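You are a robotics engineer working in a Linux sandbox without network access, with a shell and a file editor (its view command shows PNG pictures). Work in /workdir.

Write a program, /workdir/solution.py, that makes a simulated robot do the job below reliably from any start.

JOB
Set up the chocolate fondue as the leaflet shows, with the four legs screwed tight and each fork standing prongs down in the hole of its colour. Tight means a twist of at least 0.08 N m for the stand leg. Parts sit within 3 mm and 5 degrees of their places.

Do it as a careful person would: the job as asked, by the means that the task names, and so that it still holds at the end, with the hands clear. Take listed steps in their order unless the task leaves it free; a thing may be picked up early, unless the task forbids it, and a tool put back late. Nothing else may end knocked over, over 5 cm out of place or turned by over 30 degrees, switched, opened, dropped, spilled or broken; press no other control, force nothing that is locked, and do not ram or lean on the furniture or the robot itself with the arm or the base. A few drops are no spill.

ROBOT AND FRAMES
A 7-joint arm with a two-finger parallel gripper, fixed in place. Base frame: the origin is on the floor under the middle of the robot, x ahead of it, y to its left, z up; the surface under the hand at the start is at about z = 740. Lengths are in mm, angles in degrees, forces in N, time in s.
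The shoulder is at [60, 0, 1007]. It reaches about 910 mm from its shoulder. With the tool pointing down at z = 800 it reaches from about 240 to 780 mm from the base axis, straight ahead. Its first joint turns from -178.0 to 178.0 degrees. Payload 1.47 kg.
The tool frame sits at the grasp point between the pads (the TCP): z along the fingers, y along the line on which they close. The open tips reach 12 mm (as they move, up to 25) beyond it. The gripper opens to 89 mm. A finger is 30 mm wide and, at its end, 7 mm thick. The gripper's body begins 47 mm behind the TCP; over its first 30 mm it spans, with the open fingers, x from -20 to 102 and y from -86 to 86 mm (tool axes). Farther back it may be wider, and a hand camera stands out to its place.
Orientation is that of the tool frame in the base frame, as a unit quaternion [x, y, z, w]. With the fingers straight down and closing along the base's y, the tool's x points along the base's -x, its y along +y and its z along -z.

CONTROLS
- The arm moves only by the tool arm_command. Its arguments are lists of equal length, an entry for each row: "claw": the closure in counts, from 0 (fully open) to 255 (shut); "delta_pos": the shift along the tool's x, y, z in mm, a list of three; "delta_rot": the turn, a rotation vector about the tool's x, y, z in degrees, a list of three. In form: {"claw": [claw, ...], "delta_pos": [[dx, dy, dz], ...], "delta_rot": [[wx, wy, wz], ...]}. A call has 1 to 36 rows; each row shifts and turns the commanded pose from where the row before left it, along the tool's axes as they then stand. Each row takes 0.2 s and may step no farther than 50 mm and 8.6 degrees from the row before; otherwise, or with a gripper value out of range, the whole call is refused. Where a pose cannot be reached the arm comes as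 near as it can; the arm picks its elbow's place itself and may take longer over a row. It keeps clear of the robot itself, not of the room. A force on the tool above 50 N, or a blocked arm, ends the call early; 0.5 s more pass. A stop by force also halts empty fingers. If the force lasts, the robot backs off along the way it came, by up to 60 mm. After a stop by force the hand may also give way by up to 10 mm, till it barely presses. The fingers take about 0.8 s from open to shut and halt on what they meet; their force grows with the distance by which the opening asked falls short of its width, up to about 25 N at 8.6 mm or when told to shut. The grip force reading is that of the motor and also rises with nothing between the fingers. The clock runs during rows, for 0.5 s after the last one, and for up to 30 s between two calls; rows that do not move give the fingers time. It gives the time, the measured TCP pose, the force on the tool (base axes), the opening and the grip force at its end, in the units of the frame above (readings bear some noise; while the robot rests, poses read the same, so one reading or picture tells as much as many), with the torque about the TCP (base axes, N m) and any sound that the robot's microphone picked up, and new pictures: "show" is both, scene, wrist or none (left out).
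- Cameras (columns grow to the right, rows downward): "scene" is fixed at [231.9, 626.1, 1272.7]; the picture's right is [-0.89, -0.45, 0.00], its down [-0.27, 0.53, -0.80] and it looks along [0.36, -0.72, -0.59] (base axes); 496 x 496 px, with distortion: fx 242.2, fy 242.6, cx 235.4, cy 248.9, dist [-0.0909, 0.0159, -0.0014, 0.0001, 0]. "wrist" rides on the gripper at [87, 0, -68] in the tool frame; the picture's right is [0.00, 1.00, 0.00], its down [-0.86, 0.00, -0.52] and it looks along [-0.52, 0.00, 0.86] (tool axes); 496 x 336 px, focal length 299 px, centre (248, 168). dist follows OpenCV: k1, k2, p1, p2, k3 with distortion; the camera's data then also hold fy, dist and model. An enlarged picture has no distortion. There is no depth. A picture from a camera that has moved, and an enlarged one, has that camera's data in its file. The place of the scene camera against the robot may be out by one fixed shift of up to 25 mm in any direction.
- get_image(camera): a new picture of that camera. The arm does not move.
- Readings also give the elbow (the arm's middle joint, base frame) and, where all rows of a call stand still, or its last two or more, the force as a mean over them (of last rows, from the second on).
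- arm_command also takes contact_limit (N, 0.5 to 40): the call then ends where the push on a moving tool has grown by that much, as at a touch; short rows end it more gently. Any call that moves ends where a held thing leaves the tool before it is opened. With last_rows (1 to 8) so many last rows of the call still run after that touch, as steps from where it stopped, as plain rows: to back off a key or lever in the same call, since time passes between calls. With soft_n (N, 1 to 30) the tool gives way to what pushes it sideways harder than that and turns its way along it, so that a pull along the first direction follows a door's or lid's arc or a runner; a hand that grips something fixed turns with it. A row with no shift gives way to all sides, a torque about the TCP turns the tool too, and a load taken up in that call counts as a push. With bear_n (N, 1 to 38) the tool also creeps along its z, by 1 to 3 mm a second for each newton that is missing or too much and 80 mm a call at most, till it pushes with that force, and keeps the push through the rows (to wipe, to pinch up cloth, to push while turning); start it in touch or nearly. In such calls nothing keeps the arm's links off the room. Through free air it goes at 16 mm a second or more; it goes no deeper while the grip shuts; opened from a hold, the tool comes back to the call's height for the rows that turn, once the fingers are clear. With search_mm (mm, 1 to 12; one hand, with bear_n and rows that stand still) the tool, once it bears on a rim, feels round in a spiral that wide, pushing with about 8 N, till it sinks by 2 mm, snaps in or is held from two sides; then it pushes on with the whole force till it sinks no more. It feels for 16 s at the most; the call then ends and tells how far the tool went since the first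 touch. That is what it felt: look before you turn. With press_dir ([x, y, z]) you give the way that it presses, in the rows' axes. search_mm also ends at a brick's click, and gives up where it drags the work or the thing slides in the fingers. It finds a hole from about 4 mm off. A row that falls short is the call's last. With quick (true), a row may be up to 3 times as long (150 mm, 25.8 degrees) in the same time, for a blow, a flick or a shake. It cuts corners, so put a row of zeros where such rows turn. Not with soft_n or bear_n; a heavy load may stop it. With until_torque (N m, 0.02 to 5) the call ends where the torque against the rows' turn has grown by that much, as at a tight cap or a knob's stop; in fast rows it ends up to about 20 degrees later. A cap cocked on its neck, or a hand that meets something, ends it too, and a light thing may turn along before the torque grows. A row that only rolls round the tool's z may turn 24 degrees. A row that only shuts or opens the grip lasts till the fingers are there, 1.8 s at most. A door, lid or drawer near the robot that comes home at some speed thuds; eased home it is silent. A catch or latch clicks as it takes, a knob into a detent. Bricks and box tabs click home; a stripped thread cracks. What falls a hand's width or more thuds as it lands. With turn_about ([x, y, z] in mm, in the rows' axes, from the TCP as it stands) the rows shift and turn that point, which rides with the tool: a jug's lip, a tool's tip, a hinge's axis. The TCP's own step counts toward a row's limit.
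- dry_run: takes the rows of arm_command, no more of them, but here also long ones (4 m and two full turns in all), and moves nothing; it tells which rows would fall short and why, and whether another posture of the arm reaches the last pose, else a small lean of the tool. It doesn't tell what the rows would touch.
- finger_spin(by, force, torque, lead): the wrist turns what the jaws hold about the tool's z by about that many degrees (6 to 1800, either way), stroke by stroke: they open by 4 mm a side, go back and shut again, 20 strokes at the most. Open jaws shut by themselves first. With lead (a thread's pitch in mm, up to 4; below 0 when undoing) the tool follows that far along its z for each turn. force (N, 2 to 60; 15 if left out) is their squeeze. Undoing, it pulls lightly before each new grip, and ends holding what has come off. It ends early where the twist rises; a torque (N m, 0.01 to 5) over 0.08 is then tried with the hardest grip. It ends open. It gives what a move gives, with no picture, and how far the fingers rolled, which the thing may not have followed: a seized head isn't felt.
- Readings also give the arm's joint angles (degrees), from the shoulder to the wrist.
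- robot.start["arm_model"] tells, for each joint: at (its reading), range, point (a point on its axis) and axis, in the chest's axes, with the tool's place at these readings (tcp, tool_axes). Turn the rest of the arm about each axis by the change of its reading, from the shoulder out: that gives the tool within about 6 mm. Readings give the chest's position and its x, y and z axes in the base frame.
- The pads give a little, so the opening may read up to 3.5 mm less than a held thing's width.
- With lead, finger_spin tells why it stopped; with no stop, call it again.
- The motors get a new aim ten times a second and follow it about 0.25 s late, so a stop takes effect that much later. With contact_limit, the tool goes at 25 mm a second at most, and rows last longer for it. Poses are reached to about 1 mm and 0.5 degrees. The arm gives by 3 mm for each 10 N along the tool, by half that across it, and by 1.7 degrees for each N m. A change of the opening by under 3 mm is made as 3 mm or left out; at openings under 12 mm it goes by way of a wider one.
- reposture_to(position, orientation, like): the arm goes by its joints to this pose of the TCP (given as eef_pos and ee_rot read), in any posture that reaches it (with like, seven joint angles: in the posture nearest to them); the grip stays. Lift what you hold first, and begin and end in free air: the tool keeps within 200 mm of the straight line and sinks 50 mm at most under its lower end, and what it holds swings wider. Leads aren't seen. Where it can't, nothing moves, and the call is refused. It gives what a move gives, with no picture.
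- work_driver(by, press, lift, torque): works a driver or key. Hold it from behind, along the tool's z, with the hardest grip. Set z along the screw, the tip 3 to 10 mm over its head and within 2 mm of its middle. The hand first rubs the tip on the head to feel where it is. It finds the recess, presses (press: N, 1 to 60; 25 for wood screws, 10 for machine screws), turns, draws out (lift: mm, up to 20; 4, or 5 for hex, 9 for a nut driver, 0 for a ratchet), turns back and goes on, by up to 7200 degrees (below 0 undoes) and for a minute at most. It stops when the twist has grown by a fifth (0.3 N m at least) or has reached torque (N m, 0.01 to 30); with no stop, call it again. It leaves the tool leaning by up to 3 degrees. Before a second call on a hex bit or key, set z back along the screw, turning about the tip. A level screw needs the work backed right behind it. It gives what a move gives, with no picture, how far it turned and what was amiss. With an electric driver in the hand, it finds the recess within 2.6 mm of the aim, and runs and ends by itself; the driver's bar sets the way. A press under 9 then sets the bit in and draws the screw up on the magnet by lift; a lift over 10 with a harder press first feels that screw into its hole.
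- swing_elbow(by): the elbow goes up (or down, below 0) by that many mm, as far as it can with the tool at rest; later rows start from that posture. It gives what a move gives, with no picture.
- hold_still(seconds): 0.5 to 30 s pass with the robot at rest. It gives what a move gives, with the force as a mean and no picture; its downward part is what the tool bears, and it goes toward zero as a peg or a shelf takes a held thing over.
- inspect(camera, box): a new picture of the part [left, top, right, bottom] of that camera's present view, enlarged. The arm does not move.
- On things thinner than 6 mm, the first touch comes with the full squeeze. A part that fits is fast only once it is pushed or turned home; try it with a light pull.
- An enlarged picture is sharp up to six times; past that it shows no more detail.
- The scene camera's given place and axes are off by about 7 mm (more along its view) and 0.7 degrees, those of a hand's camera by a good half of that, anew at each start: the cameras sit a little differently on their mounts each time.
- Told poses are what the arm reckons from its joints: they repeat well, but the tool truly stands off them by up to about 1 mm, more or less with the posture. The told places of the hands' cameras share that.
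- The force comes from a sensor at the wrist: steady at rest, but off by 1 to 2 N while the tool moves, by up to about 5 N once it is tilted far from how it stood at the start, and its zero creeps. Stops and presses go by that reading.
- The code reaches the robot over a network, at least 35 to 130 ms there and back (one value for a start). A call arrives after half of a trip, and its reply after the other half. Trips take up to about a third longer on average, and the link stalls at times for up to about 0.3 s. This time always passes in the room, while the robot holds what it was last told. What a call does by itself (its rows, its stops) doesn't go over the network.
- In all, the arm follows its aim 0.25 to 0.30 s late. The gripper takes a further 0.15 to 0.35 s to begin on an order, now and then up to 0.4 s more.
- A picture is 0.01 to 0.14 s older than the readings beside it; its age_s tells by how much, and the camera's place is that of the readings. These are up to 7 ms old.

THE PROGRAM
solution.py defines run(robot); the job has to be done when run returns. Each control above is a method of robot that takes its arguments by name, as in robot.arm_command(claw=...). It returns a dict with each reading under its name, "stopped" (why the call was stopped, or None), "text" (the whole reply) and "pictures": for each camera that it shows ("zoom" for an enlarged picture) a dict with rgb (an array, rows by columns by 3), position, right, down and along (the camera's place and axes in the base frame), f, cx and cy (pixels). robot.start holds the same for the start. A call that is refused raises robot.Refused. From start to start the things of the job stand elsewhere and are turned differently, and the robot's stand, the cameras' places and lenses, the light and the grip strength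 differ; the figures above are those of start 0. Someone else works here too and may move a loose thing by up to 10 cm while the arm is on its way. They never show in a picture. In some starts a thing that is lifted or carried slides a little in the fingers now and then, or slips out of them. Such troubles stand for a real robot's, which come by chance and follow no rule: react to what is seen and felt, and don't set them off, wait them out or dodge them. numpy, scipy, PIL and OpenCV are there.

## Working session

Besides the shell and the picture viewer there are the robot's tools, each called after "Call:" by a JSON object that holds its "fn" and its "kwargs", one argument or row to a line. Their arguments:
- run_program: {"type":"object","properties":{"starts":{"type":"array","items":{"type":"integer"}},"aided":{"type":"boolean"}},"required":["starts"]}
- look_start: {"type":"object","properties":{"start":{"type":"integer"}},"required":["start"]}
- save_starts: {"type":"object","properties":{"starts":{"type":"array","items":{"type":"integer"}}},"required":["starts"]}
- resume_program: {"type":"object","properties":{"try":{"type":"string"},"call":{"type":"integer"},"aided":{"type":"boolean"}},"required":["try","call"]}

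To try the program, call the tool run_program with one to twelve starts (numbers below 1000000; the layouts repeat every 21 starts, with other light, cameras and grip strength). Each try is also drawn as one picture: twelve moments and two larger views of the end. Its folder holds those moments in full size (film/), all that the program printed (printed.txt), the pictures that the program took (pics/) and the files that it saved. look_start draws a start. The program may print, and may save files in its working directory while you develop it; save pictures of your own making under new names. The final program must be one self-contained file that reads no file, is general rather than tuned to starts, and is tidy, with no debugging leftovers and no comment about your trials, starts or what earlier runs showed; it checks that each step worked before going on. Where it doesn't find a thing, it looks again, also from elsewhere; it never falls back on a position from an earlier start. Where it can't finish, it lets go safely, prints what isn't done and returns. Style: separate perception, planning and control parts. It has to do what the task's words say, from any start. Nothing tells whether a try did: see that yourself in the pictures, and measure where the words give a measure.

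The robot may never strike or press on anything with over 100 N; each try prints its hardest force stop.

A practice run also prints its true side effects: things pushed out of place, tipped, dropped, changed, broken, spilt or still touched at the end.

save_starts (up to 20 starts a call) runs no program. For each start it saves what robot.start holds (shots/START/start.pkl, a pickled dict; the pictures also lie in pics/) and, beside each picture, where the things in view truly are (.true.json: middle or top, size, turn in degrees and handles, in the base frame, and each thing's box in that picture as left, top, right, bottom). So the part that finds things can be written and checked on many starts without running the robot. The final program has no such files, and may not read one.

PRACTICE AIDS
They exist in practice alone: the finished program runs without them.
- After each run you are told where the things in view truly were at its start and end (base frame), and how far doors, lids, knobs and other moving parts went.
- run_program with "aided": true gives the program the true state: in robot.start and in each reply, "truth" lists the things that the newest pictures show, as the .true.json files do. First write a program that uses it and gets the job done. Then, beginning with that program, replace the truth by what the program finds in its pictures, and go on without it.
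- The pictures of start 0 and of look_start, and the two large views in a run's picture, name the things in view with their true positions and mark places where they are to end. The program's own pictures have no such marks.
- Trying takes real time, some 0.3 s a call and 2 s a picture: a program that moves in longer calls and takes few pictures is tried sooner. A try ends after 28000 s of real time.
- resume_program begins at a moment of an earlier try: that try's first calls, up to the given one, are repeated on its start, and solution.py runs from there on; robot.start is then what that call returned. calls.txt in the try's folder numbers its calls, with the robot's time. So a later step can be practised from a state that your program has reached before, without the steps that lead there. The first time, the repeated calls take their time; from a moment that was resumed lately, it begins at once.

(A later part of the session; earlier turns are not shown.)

```bash
cd /workdir; ls; wc -l src/*.py *.py
```

```text
build.py
cal.pkl
cal0.py
cal007.npy
gv.py
kin.py
kin0.py
lay.py
lib0.py
meas.py
mont.py
mos.py
off.py
pics
runs
sheet.py
shots
sol.py
solution.py
src
start0
t1.py
v
  121 src/00_base.py
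   55 src/10_dims.py
  283 src/20_vision.py
   80 src/25_board.py
    7 build.py
   48 cal0.py
   21 gv.py
   43 kin.py
   10 kin0.py
   18 lay.py
   70 lib0.py
   48 meas.py
   13 mont.py
   27 mos.py
   20 off.py
   22 sheet.py
  538 sol.py
  133 solution.py
   16 t1.py
 1573 total
```

```bash
cd /workdir; cat src/00_base.py src/10_dims.py
```

```text
"""Sets up the chocolate fondue: legs, holder, tea light, ring, pot, lid, dishes, forks.

Lengths are in mm and angles in degrees. A pose is a 4 x 4 matrix. A part's frame has its origin
in the middle of its underside (a fork's at the prong tips) and z along its axis. The board's
frame has x toward the fork blocks and y to the left.
"""
import itertools
from dataclasses import dataclass, field

import cv2
import numpy as np
from scipy.optimize import least_squares, linear_sum_assignment
from scipy.spatial.transform import Rotation

# ======================================================================================
# Geometry
# ======================================================================================

X, Y, Z = np.eye(3)


def unit(v):
    v = np.asarray(v, float)
    return v / np.maximum(np.linalg.norm(v, axis=-1, keepdims=True), 1e-9)


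def dot(a, b):
    return np.sum(a * b, axis=-1)


def pose(rotation=np.eye(3), position=np.zeros(3)):
    """A pose, or an array of poses, from rotation matrices and positions."""
    rotation, position = np.asarray(rotation, float), np.asarray(position, float)
    result = np.zeros(np.broadcast_shapes(rotation.shape[:-2], position.shape[:-1]) + (4, 4))
    result[..., :3, :3], result[..., :3, 3], result[..., 3, 3] = rotation, position, 1
    return result


def shift(x=0.0, y=0.0, z=0.0):
    return pose(position=np.stack(np.broadcast_arrays(x, y, z), -1))


def turn(axis, angle):
    vector = np.multiply.outer(angle, axis)
    matrices = Rotation.from_rotvec(vector.reshape(-1, 3), degrees=True).as_matrix()
    return pose(matrices.reshape(vector.shape + (3,)))


def inverse(t):
    back = np.swapaxes(t[..., :3, :3], -1, -2)
    return pose(back, -(back @ t[..., :3, 3:])[..., 0])


def apply(t, points):
    return np.asarray(points, float) @ t[:3, :3].T + t[:3, 3]


def frame(z, x, position=np.zeros(3)):
    """The pose with this z axis whose x axis is as near to x as it can be."""
    z = unit(z)
    x = unit(x - z * dot(x, z))
    return pose(np.column_stack([x, np.cross(z, x), z]), position)


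def nudge(six):
    """The pose given by three shifts and a rotation vector."""
    return pose(Rotation.from_rotvec(six[3:], degrees=True).as_matrix(), six[:3])


def rotation_vector(t):
    return Rotation.from_matrix(t[:3, :3]).as_rotvec(degrees=True)


def heading(v):
    return np.degrees(np.arctan2(v[1], v[0]))


def direction(angle):
    return np.stack([np.cos(np.radians(angle)), np.sin(np.radians(angle)), 0 * angle], -1)


def angle_between(a, b):
    return np.degrees(np.arccos(np.clip(dot(unit(a), unit(b)), -1, 1)))


def wrap(angle, period=360):
    return (angle + period / 2) % period - period / 2


def distance(a, b):
    """The level distance between the origins of two poses."""
    return np.linalg.norm(a[..., :2, 3] - b[..., :2, 3], axis=-1)


def blend(a, b, share):
    """The pose that lies this share of the way from a to b."""
    rotation = a @ nudge(np.r_[0, 0, 0, share * rotation_vector(inverse(a) @ b)])
    return pose(rotation[:3, :3], a[:3, 3] + share * (b[:3, 3] - a[:3, 3]))


def steps(a, b, length, angle):
    """Poses from a (left out) to b, no farther apart than this length and angle."""
    count = max(np.linalg.norm(b[:3, 3] - a[:3, 3]) / length,
                np.linalg.norm(rotation_vector(inverse(a) @ b)) / angle, 1)
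    count = int(np.ceil(count))
    return [blend(a, b, (i + 1) / count) for i in range(count)]


def grid(*axes):
    return [a.ravel() for a in np.meshgrid(*axes, indexing="ij")]


def span(limit, step):
    """Values from -limit to limit, zero among them."""
    count = int(limit / step)
    return step * np.arange(-count, count + 1.0)


class Trouble(Exception):
    """A step did not go as planned."""


# ======================================================================================
# Dimensions of the hand and of the parts
# ======================================================================================

TABLE = 740.0
FULL_OPENING = 88.9
CAMERA_IN_TOOL = frame([-0.517, 0, 0.856], Y, [86.5, 0, -67.4])

BOARD_HALF = (90.0, 172.0)
BOARD_TOP = 22.0
BLOCK_TOP = 84.0
BLOCK_X, BLOCK_Y = (60.5, 86.5), (67.0, 169.0)
STUDS = [(40.0, 40.0), (40.0, -40.0), (-40.0, 40.0), (-40.0, -40.0)]
STUD_TOP = 30.0
DISH_SEATS = [(17.3, 126.4), (17.3, -126.4), (-52.8, 126.4), (-52.8, -126.4)]
HOLES = [(73.5, side * y) for side in (1, -1) for y in (84.2, 118.3, 152.4)]

LEG_SHOULDER = 71.0
FORK_LENGTH = 170.0
FORK_REST_HEIGHT = 24.0
SOCKET_RADIUS = 56.6


def tip_depth(opening):
    """How far the finger tips reach beyond the TCP: they swing forward as they close."""
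    return np.sqrt(55.0 ** 2 - (35.5 - (FULL_OPENING - opening) / 2) ** 2) - 30.0


def finger_boxes(opening):
    """The fingers as boxes (low corner, high corner) in the tool frame."""
    y, tip = opening / 2, tip_depth(opening)
    swing = 0.13 * opening
    one = np.array([[[-15, y, tip - 40], [15, y + 7, tip]],
                    [[-8, y, tip - 42], [8, y + 14, tip - 8]],
                    [[-14, y - 1, tip - 53], [14, y + 17, tip - 40]],
                    [[-14, y * 0.6, tip - 72], [14, y + 27, tip - 50]],
                    [[-8, y * 0.6, tip - 76 - swing], [8, y + 53 - swing, tip - 55]]])
    other = one.copy()
    other[:, :, 1] = -one[:, ::-1, 1]
    return np.concatenate([one, other])


BODY_BOXES = np.array([[[-22, -52, -80], [25, 52, -47]],
                       [[-30, -52, -120], [31, 52, -80]],
                       [[-38, -48, -185], [38, 48, -120]],
                       [[-57, -18, -122], [-30, 18, -81]],
                       [[30, -8, -128], [80, 8, -88]],
                       [[72, -22, -102], [103, 22, -64]]], float)


def corners(boxes):
    pick = np.array(list(itertools.product((0, 1), repeat=3)))
    return boxes[:, pick, np.arange(3)]
```

```bash
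cd /workdir; cat src/20_vision.py src/25_board.py
```

```text
# ======================================================================================
# Perception: pictures, outlines and how they are matched
# ======================================================================================


def sample(image, uv):
    """The image's values at these (fractional) pixels."""
    flat = np.nan_to_num(uv).reshape(-1, 2).astype(np.float32)
    width = 4096
    padded = np.zeros((-(-len(flat) // width) * width, 2), np.float32)
    padded[:len(flat)] = flat
    values = cv2.remap(image, padded.reshape(-1, width, 2), None, cv2.INTER_LINEAR)
    return values.reshape((-1,) + image.shape[2:])[:len(flat)].reshape(uv.shape[:-1] + image.shape[2:])


def edge_field(tone, blur, dark):
    """Two channels that tell how the edges run, all but regardless of their contrast.

    For a dark thing they are the direction of rising brightness; otherwise the cosine and sine
    of twice the direction in which the colour changes.
    """
    smooth = cv2.GaussianBlur(tone, (0, 0), blur)
    gx = cv2.Sobel(smooth, cv2.CV_32F, 1, 0) * blur / 8
    gy = cv2.Sobel(smooth, cv2.CV_32F, 0, 1) * blur / 8
    floor = 0.04 ** 2
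    if dark:
        gx, gy = gx.mean(2), gy.mean(2)
        return np.dstack([gx, gy]) / np.sqrt(gx * gx + gy * gy + floor)[..., None]
    xx, yy, xy = (gx * gx).mean(2), (gy * gy).mean(2), (gx * gy).mean(2)
    return np.dstack([xx - yy, 2 * xy]) / (xx + yy + floor)[..., None]


class View:
    """A picture of the hand camera, with the camera's pose and the part that the fingers hide."""

    def __init__(self, picture, mount, tool, opening):
        self.rgb = np.asarray(picture["rgb"])[..., :3].astype(np.float32)
        self.tone = np.log(self.rgb + 10)
        axes = np.column_stack([picture[k] for k in ("right", "down", "along")])
        self.told = pose(Rotation.from_matrix(axes).as_matrix(), picture["position"])
        self.f, self.centre = picture["f"], np.array([picture["cx"], picture["cy"]]) - 0.5
        self.tool, self.opening = tool, opening
        self.fields = {}
        self.mount(mount)

    def mount(self, correction):
        """Applies the correction of the camera's told pose, None while it is not known."""
        self.camera = self.told if correction is None else self.told @ correction
        self.eye = self.camera[:3, 3]
        margin = 5.0 if correction is None else 1.2
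        self.clear = np.zeros(self.rgb.shape[:2], np.float32)
        self.clear[2:-2, 2:-2] = 1
        for box in corners(finger_boxes(self.opening) + [[-margin], [margin]]):
            points = apply(self.tool, box)
            if self.depth(points).min() > 15:
                cv2.fillConvexPoly(self.clear, cv2.convexHull(self.project(points).astype(np.int32)), 0)

    def depth(self, points):
        return (points - self.eye) @ self.camera[:3, 2]

    def project(self, points):
        local = (points - self.eye) @ self.camera[:3, :3]
        return local[..., :2] / np.maximum(local[..., 2:], 1e-3) * self.f + self.centre

    def ground(self, uv, height):
        """The points at this height that these pixels show."""
        uv = np.asarray(uv, float)
        rays = np.concatenate([(uv - self.centre) / self.f, np.ones_like(uv[..., :1])], -1)
        rays = rays @ self.camera[:3, :3].T
        return self.eye + rays * (height - self.eye[2]) / np.minimum(rays[..., 2:], -0.3)

    def sees(self, uv):
        return sample(self.clear, uv) > 0.99

    def field(self, blur, dark):
        key = (round(max(blur, 1.0) * 2) / 2, dark)
        if key not in self.fields:
            self.fields[key] = edge_field(self.tone, *key)
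        return self.fields[key]

    def colours(self, points):
        uv = self.project(points)
        return sample(self.rgb, uv)[self.sees(uv)]


class Outline:
    """The edges by which a thing shows in a picture, in its own frame.

    A row holds a point on an axis, the axis, a radius, an angle round the axis and a kind. Rims
    and lines are fixed on the thing; sides and ends make up the silhouette of a round body and
    depend on where it is seen from.
    """

    RIM, SIDE, TOP, BOTTOM, LINE = range(5)

    def __init__(self, dark=False):
        self.dark = dark
        self.rows = np.zeros((0, 12))

    def _add(self, kind, at, heights, radii, angles):
        heights, radii, angles = (a.ravel() for a in np.broadcast_arrays(heights, radii, angles))
        centres = apply(at, np.outer(heights, Z))
        axes = np.tile(np.r_[at[:3, 2], at[:3, 0]], (len(heights), 1))
        rows = np.column_stack([centres, axes, radii, np.radians(angles), np.full(len(heights), kind)])
        self.rows = np.vstack([self.rows, rows])
        return self

    def rim(self, height, radius, count=36, at=np.eye(4)):
        return self._add(self.RIM, at, height, radius, np.arange(count) * 360 / count)

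    def sides(self, heights, radii, count=12, at=np.eye(4)):
        along = np.linspace(*heights, count)[:, None]
        return self._add(self.SIDE, at, along, np.linspace(*np.broadcast_to(radii, 2), count)[:, None], [0, 180])

    def end(self, height, radius, top, count=7, at=np.eye(4), angles=(30, 150)):
        return self._add(self.TOP if top else self.BOTTOM, at, height, radius, np.linspace(*angles, count))

    def line(self, a, b, count):
        a, b = np.asarray(a, float), np.asarray(b, float)
        at = frame(b - a, np.cross(b - a, [0.1, 0.2, 1.0]), a)
        return self._add(self.LINE, at, np.linalg.norm(b - a) * (np.arange(count) + 0.5) / count, 0, 0)

    def edges(self, poses, eye):
        """Points, tangents and outward directions of the edges, and which of them can show."""
        rotation = np.swapaxes(poses[..., :3, :3], -1, -2)
        centre = self.rows[:, :3] @ rotation + poses[..., None, :3, 3]
        axis, fixed = self.rows[:, 3:6] @ rotation, self.rows[:, 6:9] @ rotation
        radius, angle, kind = self.rows[:, 9], self.rows[:, 10], self.rows[:, 11]
        sight = centre - eye
        along = dot(sight, axis)
        across = sight - axis * along[..., None]
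        lean = np.minimum(radius / np.maximum(np.linalg.norm(across, axis=-1), 1e-6), 1)
        sign = (kind == self.TOP) * 1.0 - (kind == self.BOTTOM)
        side, rim = kind == self.SIDE, kind == self.RIM
        toward = np.where(rim[:, None], fixed, -unit(across))
        share = np.where(side, lean, np.sin(angle) * np.where(sign == 0, 1, sign * np.sign(along)))
        sideways = np.where(side, np.sqrt(1 - lean ** 2), 1) * np.cos(angle)
        radial = toward * share[..., None] + np.cross(toward, axis) * sideways[..., None]
        tangent = np.where((side | (kind == self.LINE))[:, None], axis, np.cross(axis, radial))
        shows = ~((side | (sign * along > 0)) & (lean > 0.6))
        return centre + radial * radius[:, None], tangent, radial + axis * sign[:, None], shows

    def in_picture(self, poses, view):
        """Pixels and outward normals of the edges, their mm per pixel, and which are in view."""
        points, tangents, outward, shows = self.edges(poses, view.eye)
        uv = view.project(points)
        normals = unit((view.project(points + 0.1 * tangents) - uv)[..., ::-1] * [1, -1])
        normals *= np.where(dot(view.project(points + 0.1 * outward) - uv, normals) < 0, -1, 1)[..., None]
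        return uv, normals, view.depth(points) / view.f, shows & view.sees(uv)


def agreement(values, normals, dark):
    """How well an edge field agrees with edges that have these normals, from -1 to 1."""
    if dark:
        along = dot(values, normals)
        return along * np.abs(along)
    nx, ny = normals[..., 0], normals[..., 1]
    return values[..., 0] * (nx * nx - ny * ny) + values[..., 1] * 2 * nx * ny


def score(views, outline, poses, blur=1.0, least=0.6):
    """How well the outline at these poses matches the views; blur is in mm.

    An outline of which less than the share `least` is in view is marked down.
    """
    if poses.ndim == 3 and len(poses) > 2000:
        return np.concatenate([score(views, outline, poses[i:i + 2000], blur, least)
                               for i in range(0, len(poses), 2000)])
    total, count = 0.0, 0.0
    for view in views:
        uv, normals, scale, seen = outline.in_picture(poses, view)
        values = sample(view.field(min(blur / max(np.median(scale), 0.05), 8), outline.dark), uv)
        total = total + np.sum(agreement(values, normals, outline.dark) * seen, -1)
        count = count + seen.sum(-1)
    return total / np.maximum(count, least * len(outline.rows))


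def nearest_edges(view, outline, at, reach):
    """For each point of the outline, the best edge in the picture within reach (mm) of it."""
    uv, normals, scale, seen = outline.in_picture(at, view)
    reach = np.maximum(reach / np.maximum(scale, 0.02), 2.0)
    offsets = np.linspace(-1, 1, 33)
    line = uv[:, None] + normals[:, None] * (reach[:, None] * offsets)[..., None]
    tangents = normals[:, None, ::-1] * [1, -1]
    step = normals[:, None] * np.maximum(reach / 10, 0.8)[:, None, None]
    change = np.mean([sample(view.tone, line + k * tangents + step) - sample(view.tone, line + k * tangents - step)
                      for k in (-2, -1, 0, 1, 2)], axis=0)
    strength = change.mean(-1) if outline.dark else np.sqrt(np.mean(change ** 2, -1))
    peak = (strength[:, 1:-1] >= strength[:, :-2]) & (strength[:, 1:-1] > strength[:, 2:])
    merit = peak * np.sqrt(np.maximum(strength[:, 1:-1], 0)) * np.exp(-offsets[1:-1] ** 2)
    best, index = merit.argmax(1) + 1, np.arange(len(uv))
    before, top, after = (strength[index, best + k] for k in (-1, 0, 1))
    fraction = np.clip(0.5 * (before - after) / np.minimum(before - 2 * top + after, -1e-6), -0.5, 0.5)
    found = uv + normals * (reach * (offsets[best] + fraction / 16))[:, None]
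    usable = seen & (merit.max(1) > 0) & view.sees(line[:, 0]) & view.sees(line[:, -1])
    return found, normals, scale, usable * np.clip(top / 0.2, 0, 1)


def refine(views, outline, place, spread, reaches):
    """The parameters for which the outline at place(parameters, view) lies on the views' edges.

    spread tells how far from zero each parameter is expected to be; 0 keeps it there.
    """
    spread = np.asarray(spread, float)
    free = spread > 0

    def expand(scaled):
        parameters = np.zeros(len(spread))
        parameters[free] = scaled * spread[free]
        return parameters

    def residuals(scaled, matches, width):
        parts = []
        for view, (found, normals, scale, weight) in zip(views, matches):
            points = outline.edges(place(expand(scaled), view), view.eye)[0]
            miss = dot(view.project(points) - found, normals) * scale / width
            parts.append(np.sqrt(weight * np.log1p(miss ** 2)) * np.sign(miss))
        return np.concatenate(parts + [scaled])

    scaled = np.zeros(free.sum())
    for reach in reaches:
        matches = [nearest_edges(v, outline, place(expand(scaled), v), reach) for v in views]
        scaled = least_squares(residuals, scaled, args=(matches, reach / 4), max_nfev=8).x
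    return expand(scaled)


def fit(views, outline, start, spread, axes=None, reaches=(3, 2, 1.2, 0.8)):
    """The pose near start at which the outline fits best.

    spread is given along and about the axes of the pose `axes`: the room's, at the thing's
    origin, unless given.
    """
    axes = pose(position=start[:3, 3]) if axes is None else axes
    rest = inverse(axes) @ start
    return axes @ nudge(refine(views, outline, lambda p, _: axes @ nudge(p) @ rest, spread, reaches)) @ rest


def around(start, limit, step, turn_limit=0, turn_step=1, pivot=np.zeros(3)):
    """Poses near start: shifted on a level grid and turned about the upright through the pivot."""
    dx, dy, yaw = grid(span(limit, step), span(limit, step), span(turn_limit, turn_step))
    centre = pose(position=apply(start, pivot))
    return shift(dx, dy) @ centre @ turn(Z, yaw) @ inverse(centre) @ start


def best_of(views, outline, poses, blur=1.5):
    return poses[np.argmax(score(views, outline, poses, blur))]


def scan(view, outline, rest, height, yaws, threshold, count=12, cell=1.5):
    """Level poses at which the outline may lie, found in a top view of the plane at this height.

    rest is the thing's pose when it is at the room's x = y = 0 and not turned.
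    """
    rows, columns = view.rgb.shape[:2]
    seen = view.ground([[0, 0], [columns, 0], [0, rows], [columns, rows]], height)[:, :2]
    low, high = np.maximum(seen.min(0), view.eye[:2] - 550), np.minimum(seen.max(0), view.eye[:2] + 550)
    x, y = np.meshgrid(np.arange(low[0], high[0], cell), np.arange(low[1], high[1], cell))
    if min(x.shape) < 8:
        return []
    uv = view.project(np.dstack([x, y, np.full_like(x, height)]))
    valid = cv2.erode(view.sees(uv).astype(np.float32), np.ones((5, 5)))
    edges = edge_field(sample(view.tone, uv), 1.0, outline.dark) * valid[..., None]
    best, best_yaw = np.full(x.shape, -1.0), np.zeros(x.shape)
    for yaw in yaws:
        points, tangents, outward, shows = outline.edges(turn(Z, yaw) @ rest, np.array([0.0, 0.0, 1e5]))
        shows = shows & (np.abs(points[:, 2] - height) < 10) & (np.linalg.norm(tangents[:, :2], axis=1) > 0.5)
        normals = unit(np.cross(tangents, Z))
        nx, ny = (normals * np.where(dot(normals, outward) < 0, -1, 1)[:, None])[shows, :2].T
        weights = (nx, ny) if outline.dark else (nx * nx - ny * ny, 2 * nx * ny)
        cells = np.round(points[shows, :2] / cell).astype(int)
        half = np.abs(cells).max()
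        match = 0
        for channel, weight in enumerate(weights):
            kernel = np.zeros((2 * half + 1, 2 * half + 1), np.float32)
            np.add.at(kernel, (cells[:, 1] + half, cells[:, 0] + half), weight / len(cells))
            match = match + cv2.filter2D(edges[..., channel], -1, kernel, borderType=cv2.BORDER_CONSTANT)
        best_yaw[match > best] = yaw
        best = np.maximum(best, match)
    peaks = np.argwhere((best > threshold) & (best >= cv2.dilate(best, np.ones((13, 13)))))
    peaks = sorted(map(tuple, peaks), key=lambda p: -best[p])[:count]
    return [shift(x[p], y[p]) @ turn(Z, best_yaw[p]) @ rest for p in peaks]


# ======================================================================================
# Perception: the board, the camera's calibration and the furniture
# ======================================================================================


def board_outline():
    outline = Outline()
    hx, hy = BOARD_HALF
    for side in (1, -1):
        outline.line([-hx + 8, side * hy, BOARD_TOP - 1], [BLOCK_X[0] - 10, side * hy, BOARD_TOP - 1], 14)
    outline.line([-hx, -hy + 8, BOARD_TOP - 1], [-hx, hy - 8, BOARD_TOP - 1], 30)
    outline.line([hx, -50, BOARD_TOP - 1], [hx, 50, BOARD_TOP - 1], 10)
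    outline.rim(BOARD_TOP - 0.5, 25.0, 24)
    for x, y in DISH_SEATS:
        outline.rim(BOARD_TOP - 1, 28.3, 20, shift(x, y))
    for x, y in HOLES:
        outline.rim(BLOCK_TOP, 11.0, 16, shift(x, y))
    return outline


def board_marks():
    """The board's sharpest edges: the rings round the holes, the stud tips and the middle seat."""
    outline = Outline().rim(BOARD_TOP - 0.3, 25.2, 48)
    for x, y in HOLES:
        outline.rim(BLOCK_TOP, 10.95, 28, shift(x, y)).rim(BLOCK_TOP, 6.0, 14, shift(x, y))
    for x, y in STUDS:
        outline.rim(STUD_TOP, 2.05, 8, shift(x, y))
    return outline


BOARD_OUTLINE, BOARD_MARKS = board_outline(), board_marks()


def find_board(view):
    """The board's rough pose if this view shows it, else None."""
    found = scan(view, BOARD_OUTLINE, shift(z=TABLE), TABLE + BOARD_TOP, np.arange(0, 360, 3.0), 0.2, 4, 2.5)
    found = [t @ turn(Z, half) for t in found for half in (0, 180)]
    found = [best_of([view], BOARD_OUTLINE, around(t, 8, 2, 3, 1), 2) for t in found]
    merits = [score([view], BOARD_OUTLINE, t, 2, least=0.8) for t in found]
    return found[np.argmax(merits)] if found and max(merits) > 0.4 else None


def calibrate(views, board):
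    """The correction of the camera's told pose, and the board's pose, from views all round it."""
    singles = [best_of([v], BOARD_OUTLINE, around(board, 12, 2, 2, 1), 2) for v in views]
    singles = [fit([v], BOARD_OUTLINE, t, [3, 3, 5, 1, 1, 1], reaches=(4, 3, 2)) for v, t in zip(views, singles)]
    landmarks = np.array([[x, y, BLOCK_TOP] for x, y in HOLES] + [[x, y, BOARD_TOP] for x, y in DISH_SEATS])
    spread = np.array([4, 4, 4, 0.5, 0.5, 0.5, 10, 10, 1.5, 0, 0, 2])

    def seen_at(parameters, view):
        return view.camera @ inverse(view.told @ nudge(parameters[:6])) @ board @ nudge(parameters[6:])

    def mismatch(scaled):
        misses = []
        for view, single in zip(views, singles):
            uv = view.project(apply(single, landmarks))
            miss = view.project(apply(seen_at(scaled * spread, view), landmarks)) - uv
            misses.append((miss * view.sees(uv)[:, None] * 300 / view.f).ravel())
        return np.concatenate(misses + [0.5 * scaled])

    rough = least_squares(mismatch, np.zeros(12), loss="soft_l1").x * spread
    return nudge(rough[:6]), board @ nudge(rough[6:])


def sharpen_calibration(views, mount, board):
    """The same, more exactly, from enlarged views of the board's marks."""
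    def seen_at(parameters, view):
        return view.camera @ inverse(view.told @ mount @ nudge(parameters[:6])) @ board @ nudge(parameters[6:])

    fine = refine(views, BOARD_MARKS, seen_at, [2, 2, 2, 0.4, 0.4, 0.4, 2, 2, 1, 0, 0, 0.5], (2.5, 2, 1.5, 1, 0.8))
    return mount @ nudge(fine[:6]), board @ nudge(fine[6:])


def hole_colours(views, board):
    """The colour of the ring round each fork hole."""
    ring = 8.5 * direction(np.arange(0, 360, 20.0))
    return [np.median(np.vstack([v.colours(apply(board, ring + [x, y, BLOCK_TOP])) for v in views]), axis=0)
            for x, y in HOLES]
```

```bash
cd /workdir; cat kin.py lib0.py off.py build.py t1.py solution.py
```

```text
import numpy as np
SHOULDER=np.array([60.,0,1007]); UPPER=np.array([52.5,0,293.]); FORE=np.array([-77.5,0,342.5]); HAND=np.array([-76.,0,246.8])
LIMITS=np.array([[-175,175],[-116,118],[-175,175],[-3,181],[-175,175],[-95,178],[-175,175]],float)
FLIP=np.diag([-1.,-1,1])
def rot_z(deg):
    a=np.radians(deg); c,s=np.cos(a),np.sin(a); o=np.zeros_like(c)
    return np.stack([c,-s,o,s,c,o,o,o,o+1],-1).reshape(np.shape(a)+(3,3))
def rot_y(deg):
    a=np.radians(deg); c,s=np.cos(a),np.sin(a); o=np.zeros_like(c)
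    return np.stack([c,o,s,o,o+1,o,-s,o,c],-1).reshape(np.shape(a)+(3,3))
def fk(q):
    q=np.asarray(q,float)
    r3=rot_z(q[...,0])@rot_y(q[...,1])@rot_z(q[...,2]); r4=r3@rot_y(q[...,3]); r6=r4@rot_z(q[...,4])@rot_y(q[...,5])
    e=SHOULDER+r3@UPPER; w=e+r4@FORE
    return w+r6@HAND, r6@rot_z(q[...,6])@FLIP, e, w
def nrm(v): return v/np.maximum(np.linalg.norm(v,axis=-1,keepdims=True),1e-9)
def ik(p,R,step=2.0):
    q7=np.arange(-174,174.1,step)
    r6=R@FLIP@rot_z(-q7); v=p-r6@HAND-SHOULDER; L=np.linalg.norm(v,axis=1)
    l1,l2=np.linalg.norm(UPPER),np.linalg.norm(FORE)
    c=(L**2-l1**2-l2**2)/(2*l1*l2); ok=np.abs(c)<1
    q7,r6,v,c=q7[ok],r6[ok],nrm(v[ok]),c[ok]
    q4=np.degrees(np.arctan2(UPPER[0],UPPER[2])-np.arctan2(FORE[0],FORE[2])+np.arccos(c))
    v3=nrm(UPPER+rot_y(q4)@FORE); n3=np.cross([0,1,0],v3)
    g=np.radians(q4)-np.arctan2(v3[:,0],v3[:,2])
    y6=r6[:,:,1]; k=(y6*v).sum(1); e1=y6-k[:,None]*v; m=np.linalg.norm(e1,axis=1)+1e-9; e1/=m[:,None]
    cphi=-k/(m*np.tan(g)); ok=np.abs(cphi)<=1
    out=[]
    for sg in (1,-1):
        n=cphi[ok,None]*e1[ok]+sg*np.sqrt(1-cphi[ok,None]**2)*np.cross(v[ok],e1[ok])
        r3=np.stack([v[ok],n,np.cross(v[ok],n)],-1)@np.stack([v3[ok],n3[ok],np.cross(v3[ok],n3[ok])],-2)
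        w=np.swapaxes(r3@rot_y(q4[ok]),1,2)@r6[ok]
        q5=np.degrees(np.arctan2(-w[:,0,1],w[:,1,1])); q6=np.degrees(np.arctan2(-w[:,2,0],w[:,2,2]))
        for s in (1,-1):
            q1=np.degrees(np.arctan2(s*r3[:,1,2],s*r3[:,0,2])); q2=s*np.degrees(np.arccos(np.clip(r3[:,2,2],-1,1))); q3=np.degrees(np.arctan2(s*r3[:,2,1],-s*r3[:,2,0]))
            out.append(np.stack([q1,q2,q3,q4[ok],q5,q6,q7[ok]],1))
    q=np.concatenate(out)
    return q[((q>LIMITS[:,0])&(q<LIMITS[:,1])).all(1)]
def best(p,R):
    q=ik(np.asarray(p,float),R)
    if not len(q): return None
    cost=np.abs(q[:,2])+0.5*np.abs(q[:,4])+5*np.maximum(0,25-np.minimum(q-LIMITS[:,0],LIMITS[:,1]-q)).sum(1)
    return q[np.argmin(cost)]
import numpy as np, cv2, pickle, time
from scipy.spatial.transform import Rotation as Rot

def unit(v):
    v=np.asarray(v,float); return v/np.linalg.norm(v)
def frame(z,x):
    z=unit(z); x=unit(np.asarray(x,float)-z*np.dot(x,z)); return np.column_stack([x,np.cross(z,x),z])
def down(yaw):
    return Rot.from_euler('z',yaw,degrees=True).as_matrix()@np.diag([-1.,1,-1])
CAM_P=np.array([87,0,-68.]); CAM_R=np.column_stack([[0,1,0],[-.856,0,-.517],[-.517,0,.856]])
class Arm:
    def __init__(s,robot):
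        s.r=robot; s.claw=0; s.take(robot.start); s.n=0
    def take(s,r):
        s.last=r; s.p=np.array(r['eef_pos'],float); s.R=Rot.from_quat(r['ee_rot']).as_matrix(); return r
    def rows(s,p,R,step=40,ang=8):
        d=np.asarray(p,float)-s.p; w=Rot.from_matrix(s.R.T@R).as_rotvec(degrees=True)
        n=max(1,int(np.ceil(max(np.linalg.norm(d)/step,np.linalg.norm(w)/ang))))
        dp=[];dr=[];Rc=s.R
        for i in range(n):
            dp.append((Rc.T@d/n).tolist()); dr.append((w/n).tolist()); Rc=Rc@Rot.from_rotvec(w/n,degrees=True).as_matrix()
        return dp,dr
    def move(s,p,R=None,step=40,ang=8,**k):
        R=s.R if R is None else R
        dp,dr=s.rows(p,R,step,ang)
        for i in range(0,len(dp),36):
            r=s.take(s.r.arm_command(claw=[s.claw]*len(dp[i:i+36]),delta_pos=dp[i:i+36],delta_rot=dr[i:i+36],**k))
            if r['stopped']: print('stopped',r['stopped']); break
        print('move',np.round(p,1),'err',np.round(s.p-p,1),round(np.degrees(Rot.from_matrix(s.R.T@R).magnitude()),2),r['joint angles'] if 'joint angles' in r else '')
        return r
    def grip(s,c,n=5):
        s.claw=c
        return s.take(s.r.arm_command(claw=[c]*n,delta_pos=[[0,0,0]]*n,delta_rot=[[0,0,0]]*n))
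    def cam_to(s,target,along,dist,dn,**k):
        z=unit(along); y=unit(np.asarray(dn,float)-z*np.dot(dn,z)); Rc=np.column_stack([np.cross(y,z),y,z])
        R=Rot.from_matrix(Rc@CAM_R.T).as_matrix(); p=np.asarray(target)-z*dist-R@CAM_P
        return s.move(p,R,**k)
    def save(s,name,pic):
        pickle.dump(pic,open(name+'.pkl','wb')); cv2.imwrite(name+'.png',pic['rgb'][:,:,::-1])
    def snap(s,name):
        r=s.r.get_image(camera='wrist'); s.save(name,r['pictures']['wrist']); return r
    def zoom(s,name,box,cam='wrist'):
        r=s.r.inspect(camera=cam,box=[int(b) for b in box]); s.save(name,r['pictures']['zoom']); return r
def proj(pic,P):
    d=np.asarray(P,float)-pic['position']; z=d@pic['along']
    return np.stack([pic['cx']+pic['f']*(d@pic['right'])/z, pic['cy']+pic['f']*(d@pic['down'])/z],-1)
def zoom_at(a,name,pic,P,w,cam='wrist'):
    H=pic['rgb'].shape[0]
    u,v=proj(pic,P); h=w*H/496
    u=np.clip(u,w/2,496-w/2); v=np.clip(v,h/2,H-h/2)
    return a.zoom(name,[u-w/2,v-h/2,u+w/2,v+h/2],cam)
def rep(a,p,R,q=None):
    q=best(p,R) if q is None else q
    r=a.take(a.r.reposture_to(position=list(map(float,p)),orientation=Rot.from_matrix(R).as_quat().tolist(),like=q.tolist()))
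    print('rep',np.round(p,1),'err',np.round(a.p-p,1),round(np.degrees(Rot.from_matrix(a.R.T@R).magnitude()),2),np.round(q),r['joint angles'],r['clock'],r['stopped'])
    return r
def look(a,target,az,tilt,dist,roll=0):
    # camera looks at target; az: horizontal direction of the view; tilt from vertical; roll 0: picture's down points to the robot side (-x)
    z=np.array([np.sin(np.radians(tilt))*np.cos(np.radians(az)),np.sin(np.radians(tilt))*np.sin(np.radians(az)),-np.cos(np.radians(tilt))])
    dn=-np.array([np.cos(np.radians(roll)),np.sin(np.radians(roll)),0]); y=unit(dn-z*(dn@z)); Rc=np.column_stack([np.cross(y,z),y,z])
    R=Rot.from_matrix(Rc@CAM_R.T).as_matrix(); p=np.asarray(target)-z*dist-R@CAM_P
    if best(p,R) is None: print('unreachable',target,az,tilt,dist,roll); return False
    try: rep(a,p,R)
    except a.r.Refused as e: print('refused',e); return False
    a.take(a.r.hold_still(seconds=0.5))
    return True
def _save(s,name,pic):
    pic=dict(pic); pic['tool']=(s.p.copy(),s.R.copy()); pic['width']=s.last['gripper_width']; pic['q']=s.last['joint angles']
    pickle.dump(pic,open(name+'.pkl','wb')); cv2.imwrite(name+'.png',pic['rgb'][:,:,::-1])
Arm.save=_save
import pickle,glob,time,os
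from sol import *
np.set_printoptions(precision=2,suppress=True,linewidth=170)
DS=[f'runs/008_start{i}' for i in range(10)]+[f'runs/009_start{i}' for i in range(10,20)]
def loadv(f,mount=None):
    p=pickle.load(open(f,'rb')); return View(p,mount,pose(p['tool'][1],p['tool'][0]),p['width'])
def truth(d): return pickle.load(open(d+'/truth.pkl','rb'))
def draw(view,items,gamma=0.7,sc=1):
    im=(255*(view.rgb/255)**gamma).astype(np.uint8)[:,:,::-1].copy()
    im[view.clear<.5]=(im[view.clear<.5]*[1,0.8,0.8]+[25,0,0]).clip(0,255)
    if sc!=1: im=cv2.resize(im,None,fx=sc,fy=sc,interpolation=cv2.INTER_CUBIC)
    for o,t in items:
        uv,n,s,seen=o.in_picture(t,view)
        for p in uv[seen]: cv2.circle(im,tuple(int(round(((x+.5)*sc-.5)*8)) for x in p),7,(0,255,0),-1,shift=3)
    return im
def tile(ims,cols,f='v/a.png'):
    h=max(i.shape[0] for i in ims);w=max(i.shape[1] for i in ims)
    M=np.zeros((-(-len(ims)//cols)*h,cols*w,3),np.uint8)
    for k,i in enumerate(ims): M[k//cols*h:k//cols*h+i.shape[0],k%cols*w:k%cols*w+i.shape[1]]=i
    cv2.imwrite(f,M)
import glob,sys
s=''.join(open(f).read() for f in sorted(glob.glob('/workdir/src/*.py'))).rstrip('\n')+'\n'
open('/workdir/sol.py','w').write(s)
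if len(sys.argv)>1:
    for a in sys.argv[1:]:
        if a!='final': s+='\n\n'+open(f'/workdir/{a}.py').read()
    open('/workdir/solution.py','w').write(s)
from off import *
out={}
for d in DS:
    b=[t for t in truth(d) if t['name']=='fondue board'][0]; t0=time.time()
    V=[loadv(f) for f in sorted(glob.glob(d+'/c?.pkl'))]; S=[loadv(f) for f in sorted(glob.glob(d+'/s?.pkl'))]
    B=find_board(S[2]); t1=time.time()
    if B is None: print(d,'none'); continue
    other=find_board(S[4])
    m,B2=calibrate(V+S[2:4],B)
    for v in V+S: v.mount(m)
    m3,B3=sharpen_calibration(V+S[2:4],m,B2)
    for v in V+S: v.mount(m3)
    e=lambda B:np.r_[B[:3,3]-b['centre']+[0,0,42],heading(B[:3,0])-b['yaw']-90]
    print(d[-2:],other is None,e(B),e(B2),e(B3),m3[:3,3],rotation_vector(m3),'%.2f %.1fs %.1fs'%(score(V,BOARD_MARKS,B3,0.5),t1-t0,time.time()-t1))
    out[d]=(m3,B3)
pickle.dump(out,open('cal.pkl','wb'))
import numpy as np
SHOULDER=np.array([60.,0,1007]); UPPER=np.array([52.5,0,293.]); FORE=np.array([-77.5,0,342.5]); HAND=np.array([-76.,0,246.8])
LIMITS=np.array([[-175,175],[-116,118],[-175,175],[-3,181],[-175,175],[-95,178],[-175,175]],float)
FLIP=np.diag([-1.,-1,1])
def rot_z(deg):
    a=np.radians(deg); c,s=np.cos(a),np.sin(a); o=np.zeros_like(c)
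    return np.stack([c,-s,o,s,c,o,o,o,o+1],-1).reshape(np.shape(a)+(3,3))
def rot_y(deg):
    a=np.radians(deg); c,s=np.cos(a),np.sin(a); o=np.zeros_like(c)
    return np.stack([c,o,s,o,o+1,o,-s,o,c],-1).reshape(np.shape(a)+(3,3))
def fk(q):
    q=np.asarray(q,float)
    r3=rot_z(q[...,0])@rot_y(q[...,1])@rot_z(q[...,2]); r4=r3@rot_y(q[...,3]); r6=r4@rot_z(q[...,4])@rot_y(q[...,5])
    e=SHOULDER+r3@UPPER; w=e+r4@FORE
    return w+r6@HAND, r6@rot_z(q[...,6])@FLIP, e, w
def nrm(v): return v/np.maximum(np.linalg.norm(v,axis=-1,keepdims=True),1e-9)
def ik(p,R,step=2.0):
    q7=np.arange(-174,174.1,step)
    r6=R@FLIP@rot_z(-q7); v=p-r6@HAND-SHOULDER; L=np.linalg.norm(v,axis=1)
    l1,l2=np.linalg.norm(UPPER),np.linalg.norm(FORE)
    c=(L**2-l1**2-l2**2)/(2*l1*l2); ok=np.abs(c)<1
    q7,r6,v,c=q7[ok],r6[ok],nrm(v[ok]),c[ok]
    q4=np.degrees(np.arctan2(UPPER[0],UPPER[2])-np.arctan2(FORE[0],FORE[2])+np.arccos(c))
    v3=nrm(UPPER+rot_y(q4)@FORE); n3=np.cross([0,1,0],v3)
    g=np.radians(q4)-np.arctan2(v3[:,0],v3[:,2])
    y6=r6[:,:,1]; k=(y6*v).sum(1); e1=y6-k[:,None]*v; m=np.linalg.norm(e1,axis=1)+1e-9; e1/=m[:,None]
    cphi=-k/(m*np.tan(g)); ok=np.abs(cphi)<=1
    out=[]
    for sg in (1,-1):
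        n=cphi[ok,None]*e1[ok]+sg*np.sqrt(1-cphi[ok,None]**2)*np.cross(v[ok],e1[ok])
        r3=np.stack([v[ok],n,np.cross(v[ok],n)],-1)@np.stack([v3[ok],n3[ok],np.cross(v3[ok],n3[ok])],-2)
        w=np.swapaxes(r3@rot_y(q4[ok]),1,2)@r6[ok]
        q5=np.degrees(np.arctan2(-w[:,0,1],w[:,1,1])); q6=np.degrees(np.arctan2(-w[:,2,0],w[:,2,2]))
        for s in (1,-1):
            q1=np.degrees(np.arctan2(s*r3[:,1,2],s*r3[:,0,2])); q2=s*np.degrees(np.arccos(np.clip(r3[:,2,2],-1,1))); q3=np.degrees(np.arctan2(s*r3[:,2,1],-s*r3[:,2,0]))
            out.append(np.stack([q1,q2,q3,q4[ok],q5,q6,q7[ok]],1))
    q=np.concatenate(out)
    return q[((q>LIMITS[:,0])&(q<LIMITS[:,1])).all(1)]
def best(p,R):
    q=ik(np.asarray(p,float),R)
    if not len(q): return None
    cost=np.abs(q[:,2])+0.5*np.abs(q[:,4])+5*np.maximum(0,25-np.minimum(q-LIMITS[:,0],LIMITS[:,1]-q)).sum(1)
    return q[np.argmin(cost)]
import numpy as np, cv2, pickle, time
from scipy.spatial.transform import Rotation as Rot

def unit(v):
    v=np.asarray(v,float); return v/np.linalg.norm(v)
def frame(z,x):
    z=unit(z); x=unit(np.asarray(x,float)-z*np.dot(x,z)); return np.column_stack([x,np.cross(z,x),z])
def down(yaw):
    return Rot.from_euler('z',yaw,degrees=True).as_matrix()@np.diag([-1.,1,-1])
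CAM_P=np.array([87,0,-68.]); CAM_R=np.column_stack([[0,1,0],[-.856,0,-.517],[-.517,0,.856]])
class Arm:
    def __init__(s,robot):
        s.r=robot; s.claw=0; s.take(robot.start); s.n=0
    def take(s,r):
        s.last=r; s.p=np.array(r['eef_pos'],float); s.R=Rot.from_quat(r['ee_rot']).as_matrix(); return r
    def rows(s,p,R,step=40,ang=8):
        d=np.asarray(p,float)-s.p; w=Rot.from_matrix(s.R.T@R).as_rotvec(degrees=True)
        n=max(1,int(np.ceil(max(np.linalg.norm(d)/step,np.linalg.norm(w)/ang))))
        dp=[];dr=[];Rc=s.R
        for i in range(n):
            dp.append((Rc.T@d/n).tolist()); dr.append((w/n).tolist()); Rc=Rc@Rot.from_rotvec(w/n,degrees=True).as_matrix()
        return dp,dr
    def move(s,p,R=None,step=40,ang=8,**k):
        R=s.R if R is None else R
        dp,dr=s.rows(p,R,step,ang)
        for i in range(0,len(dp),36):
            r=s.take(s.r.arm_command(claw=[s.claw]*len(dp[i:i+36]),delta_pos=dp[i:i+36],delta_rot=dr[i:i+36],**k))
            if r['stopped']: print('stopped',r['stopped']); break
        print('move',np.round(p,1),'err',np.round(s.p-p,1),round(np.degrees(Rot.from_matrix(s.R.T@R).magnitude()),2),r['joint angles'] if 'joint angles' in r else '')
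        return r
    def grip(s,c,n=5):
        s.claw=c
        return s.take(s.r.arm_command(claw=[c]*n,delta_pos=[[0,0,0]]*n,delta_rot=[[0,0,0]]*n))
    def cam_to(s,target,along,dist,dn,**k):
        z=unit(along); y=unit(np.asarray(dn,float)-z*np.dot(dn,z)); Rc=np.column_stack([np.cross(y,z),y,z])
        R=Rot.from_matrix(Rc@CAM_R.T).as_matrix(); p=np.asarray(target)-z*dist-R@CAM_P
        return s.move(p,R,**k)
    def save(s,name,pic):
        pickle.dump(pic,open(name+'.pkl','wb')); cv2.imwrite(name+'.png',pic['rgb'][:,:,::-1])
    def snap(s,name):
        r=s.r.get_image(camera='wrist'); s.save(name,r['pictures']['wrist']); return r
    def zoom(s,name,box,cam='wrist'):
        r=s.r.inspect(camera=cam,box=[int(b) for b in box]); s.save(name,r['pictures']['zoom']); return r
def proj(pic,P):
    d=np.asarray(P,float)-pic['position']; z=d@pic['along']
    return np.stack([pic['cx']+pic['f']*(d@pic['right'])/z, pic['cy']+pic['f']*(d@pic['down'])/z],-1)
def zoom_at(a,name,pic,P,w,cam='wrist'):
    H=pic['rgb'].shape[0]
    u,v=proj(pic,P); h=w*H/496
    u=np.clip(u,w/2,496-w/2); v=np.clip(v,h/2,H-h/2)
    return a.zoom(name,[u-w/2,v-h/2,u+w/2,v+h/2],cam)
def rep(a,p,R,q=None):
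    q=best(p,R) if q is None else q
    r=a.take(a.r.reposture_to(position=list(map(float,p)),orientation=Rot.from_matrix(R).as_quat().tolist(),like=q.tolist()))
    print('rep',np.round(p,1),'err',np.round(a.p-p,1),round(np.degrees(Rot.from_matrix(a.R.T@R).magnitude()),2),np.round(q),r['joint angles'],r['clock'],r['stopped'])
    return r
def look(a,target,az,tilt,dist,roll=0):
    # camera looks at target; az: horizontal direction of the view; tilt from vertical; roll 0: picture's down points to the robot side (-x)
    z=np.array([np.sin(np.radians(tilt))*np.cos(np.radians(az)),np.sin(np.radians(tilt))*np.sin(np.radians(az)),-np.cos(np.radians(tilt))])
    dn=-np.array([np.cos(np.radians(roll)),np.sin(np.radians(roll)),0]); y=unit(dn-z*(dn@z)); Rc=np.column_stack([np.cross(y,z),y,z])
    R=Rot.from_matrix(Rc@CAM_R.T).as_matrix(); p=np.asarray(target)-z*dist-R@CAM_P
    if best(p,R) is None: print('unreachable',target,az,tilt,dist,roll); return False
    try: rep(a,p,R)
    except a.r.Refused as e: print('refused',e); return False
    a.take(a.r.hold_still(seconds=0.5))
    return True
def _save(s,name,pic):
    pic=dict(pic); pic['tool']=(s.p.copy(),s.R.copy()); pic['width']=s.last['gripper_width']; pic['q']=s.last['joint angles']
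    pickle.dump(pic,open(name+'.pkl','wb')); cv2.imwrite(name+'.png',pic['rgb'][:,:,::-1])
Arm.save=_save
import io,contextlib
def run(robot):
  with contextlib.redirect_stdout(io.StringIO()) as f:
    a=Arm(robot)
    b=[t for t in robot.start['truth'] if t['name']=='fondue board'][0]
    yaw=b['yaw']+90; Rb=rot_z(yaw); c=np.array(b['centre']); c[2]=740
    pickle.dump(robot.start['truth'],open('truth.pkl','wb'))
    a.grip(0,1)
    for i,(x,y) in enumerate([(-130,-330),(80,-330),(60,0),(-130,0),(-130,330),(40,330)]):
        P=c+Rb@[x,y,0]; az=np.degrees(np.arctan2(P[1],P[0]-60))
        for tilt in (0,8,16,24):
            if look(a,P,az,tilt,400,yaw): a.snap(f's{i}'); break
    for i,(az,tilt,dist,roll) in enumerate([(0,10,330,0),(90,20,330,80),(-90,20,330,-80)]):
        if look(a,c+[0,0,30]+Rb@[20,0,0],az+yaw,tilt,dist,roll+yaw): a.snap(f'c{i}')
    if b['centre'][0]==635 and b['centre'][1]==-20:
        for i,z in enumerate([[-0.6,1,0.5],[-1,0.5,0.5]]):
            z=unit(z); y=unit(np.array([0,0,1.])-z*z[2]); R=Rot.from_matrix(np.column_stack([np.cross(y,z),y,z])@CAM_R.T).as_matrix()
            try: rep(a,np.array([450,250,1250.]),R); a.snap(f'mast{i}')
            except Exception as e: print(e)
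  print([l for l in f.getvalue().split('\n') if not l.startswith('rep')])
```

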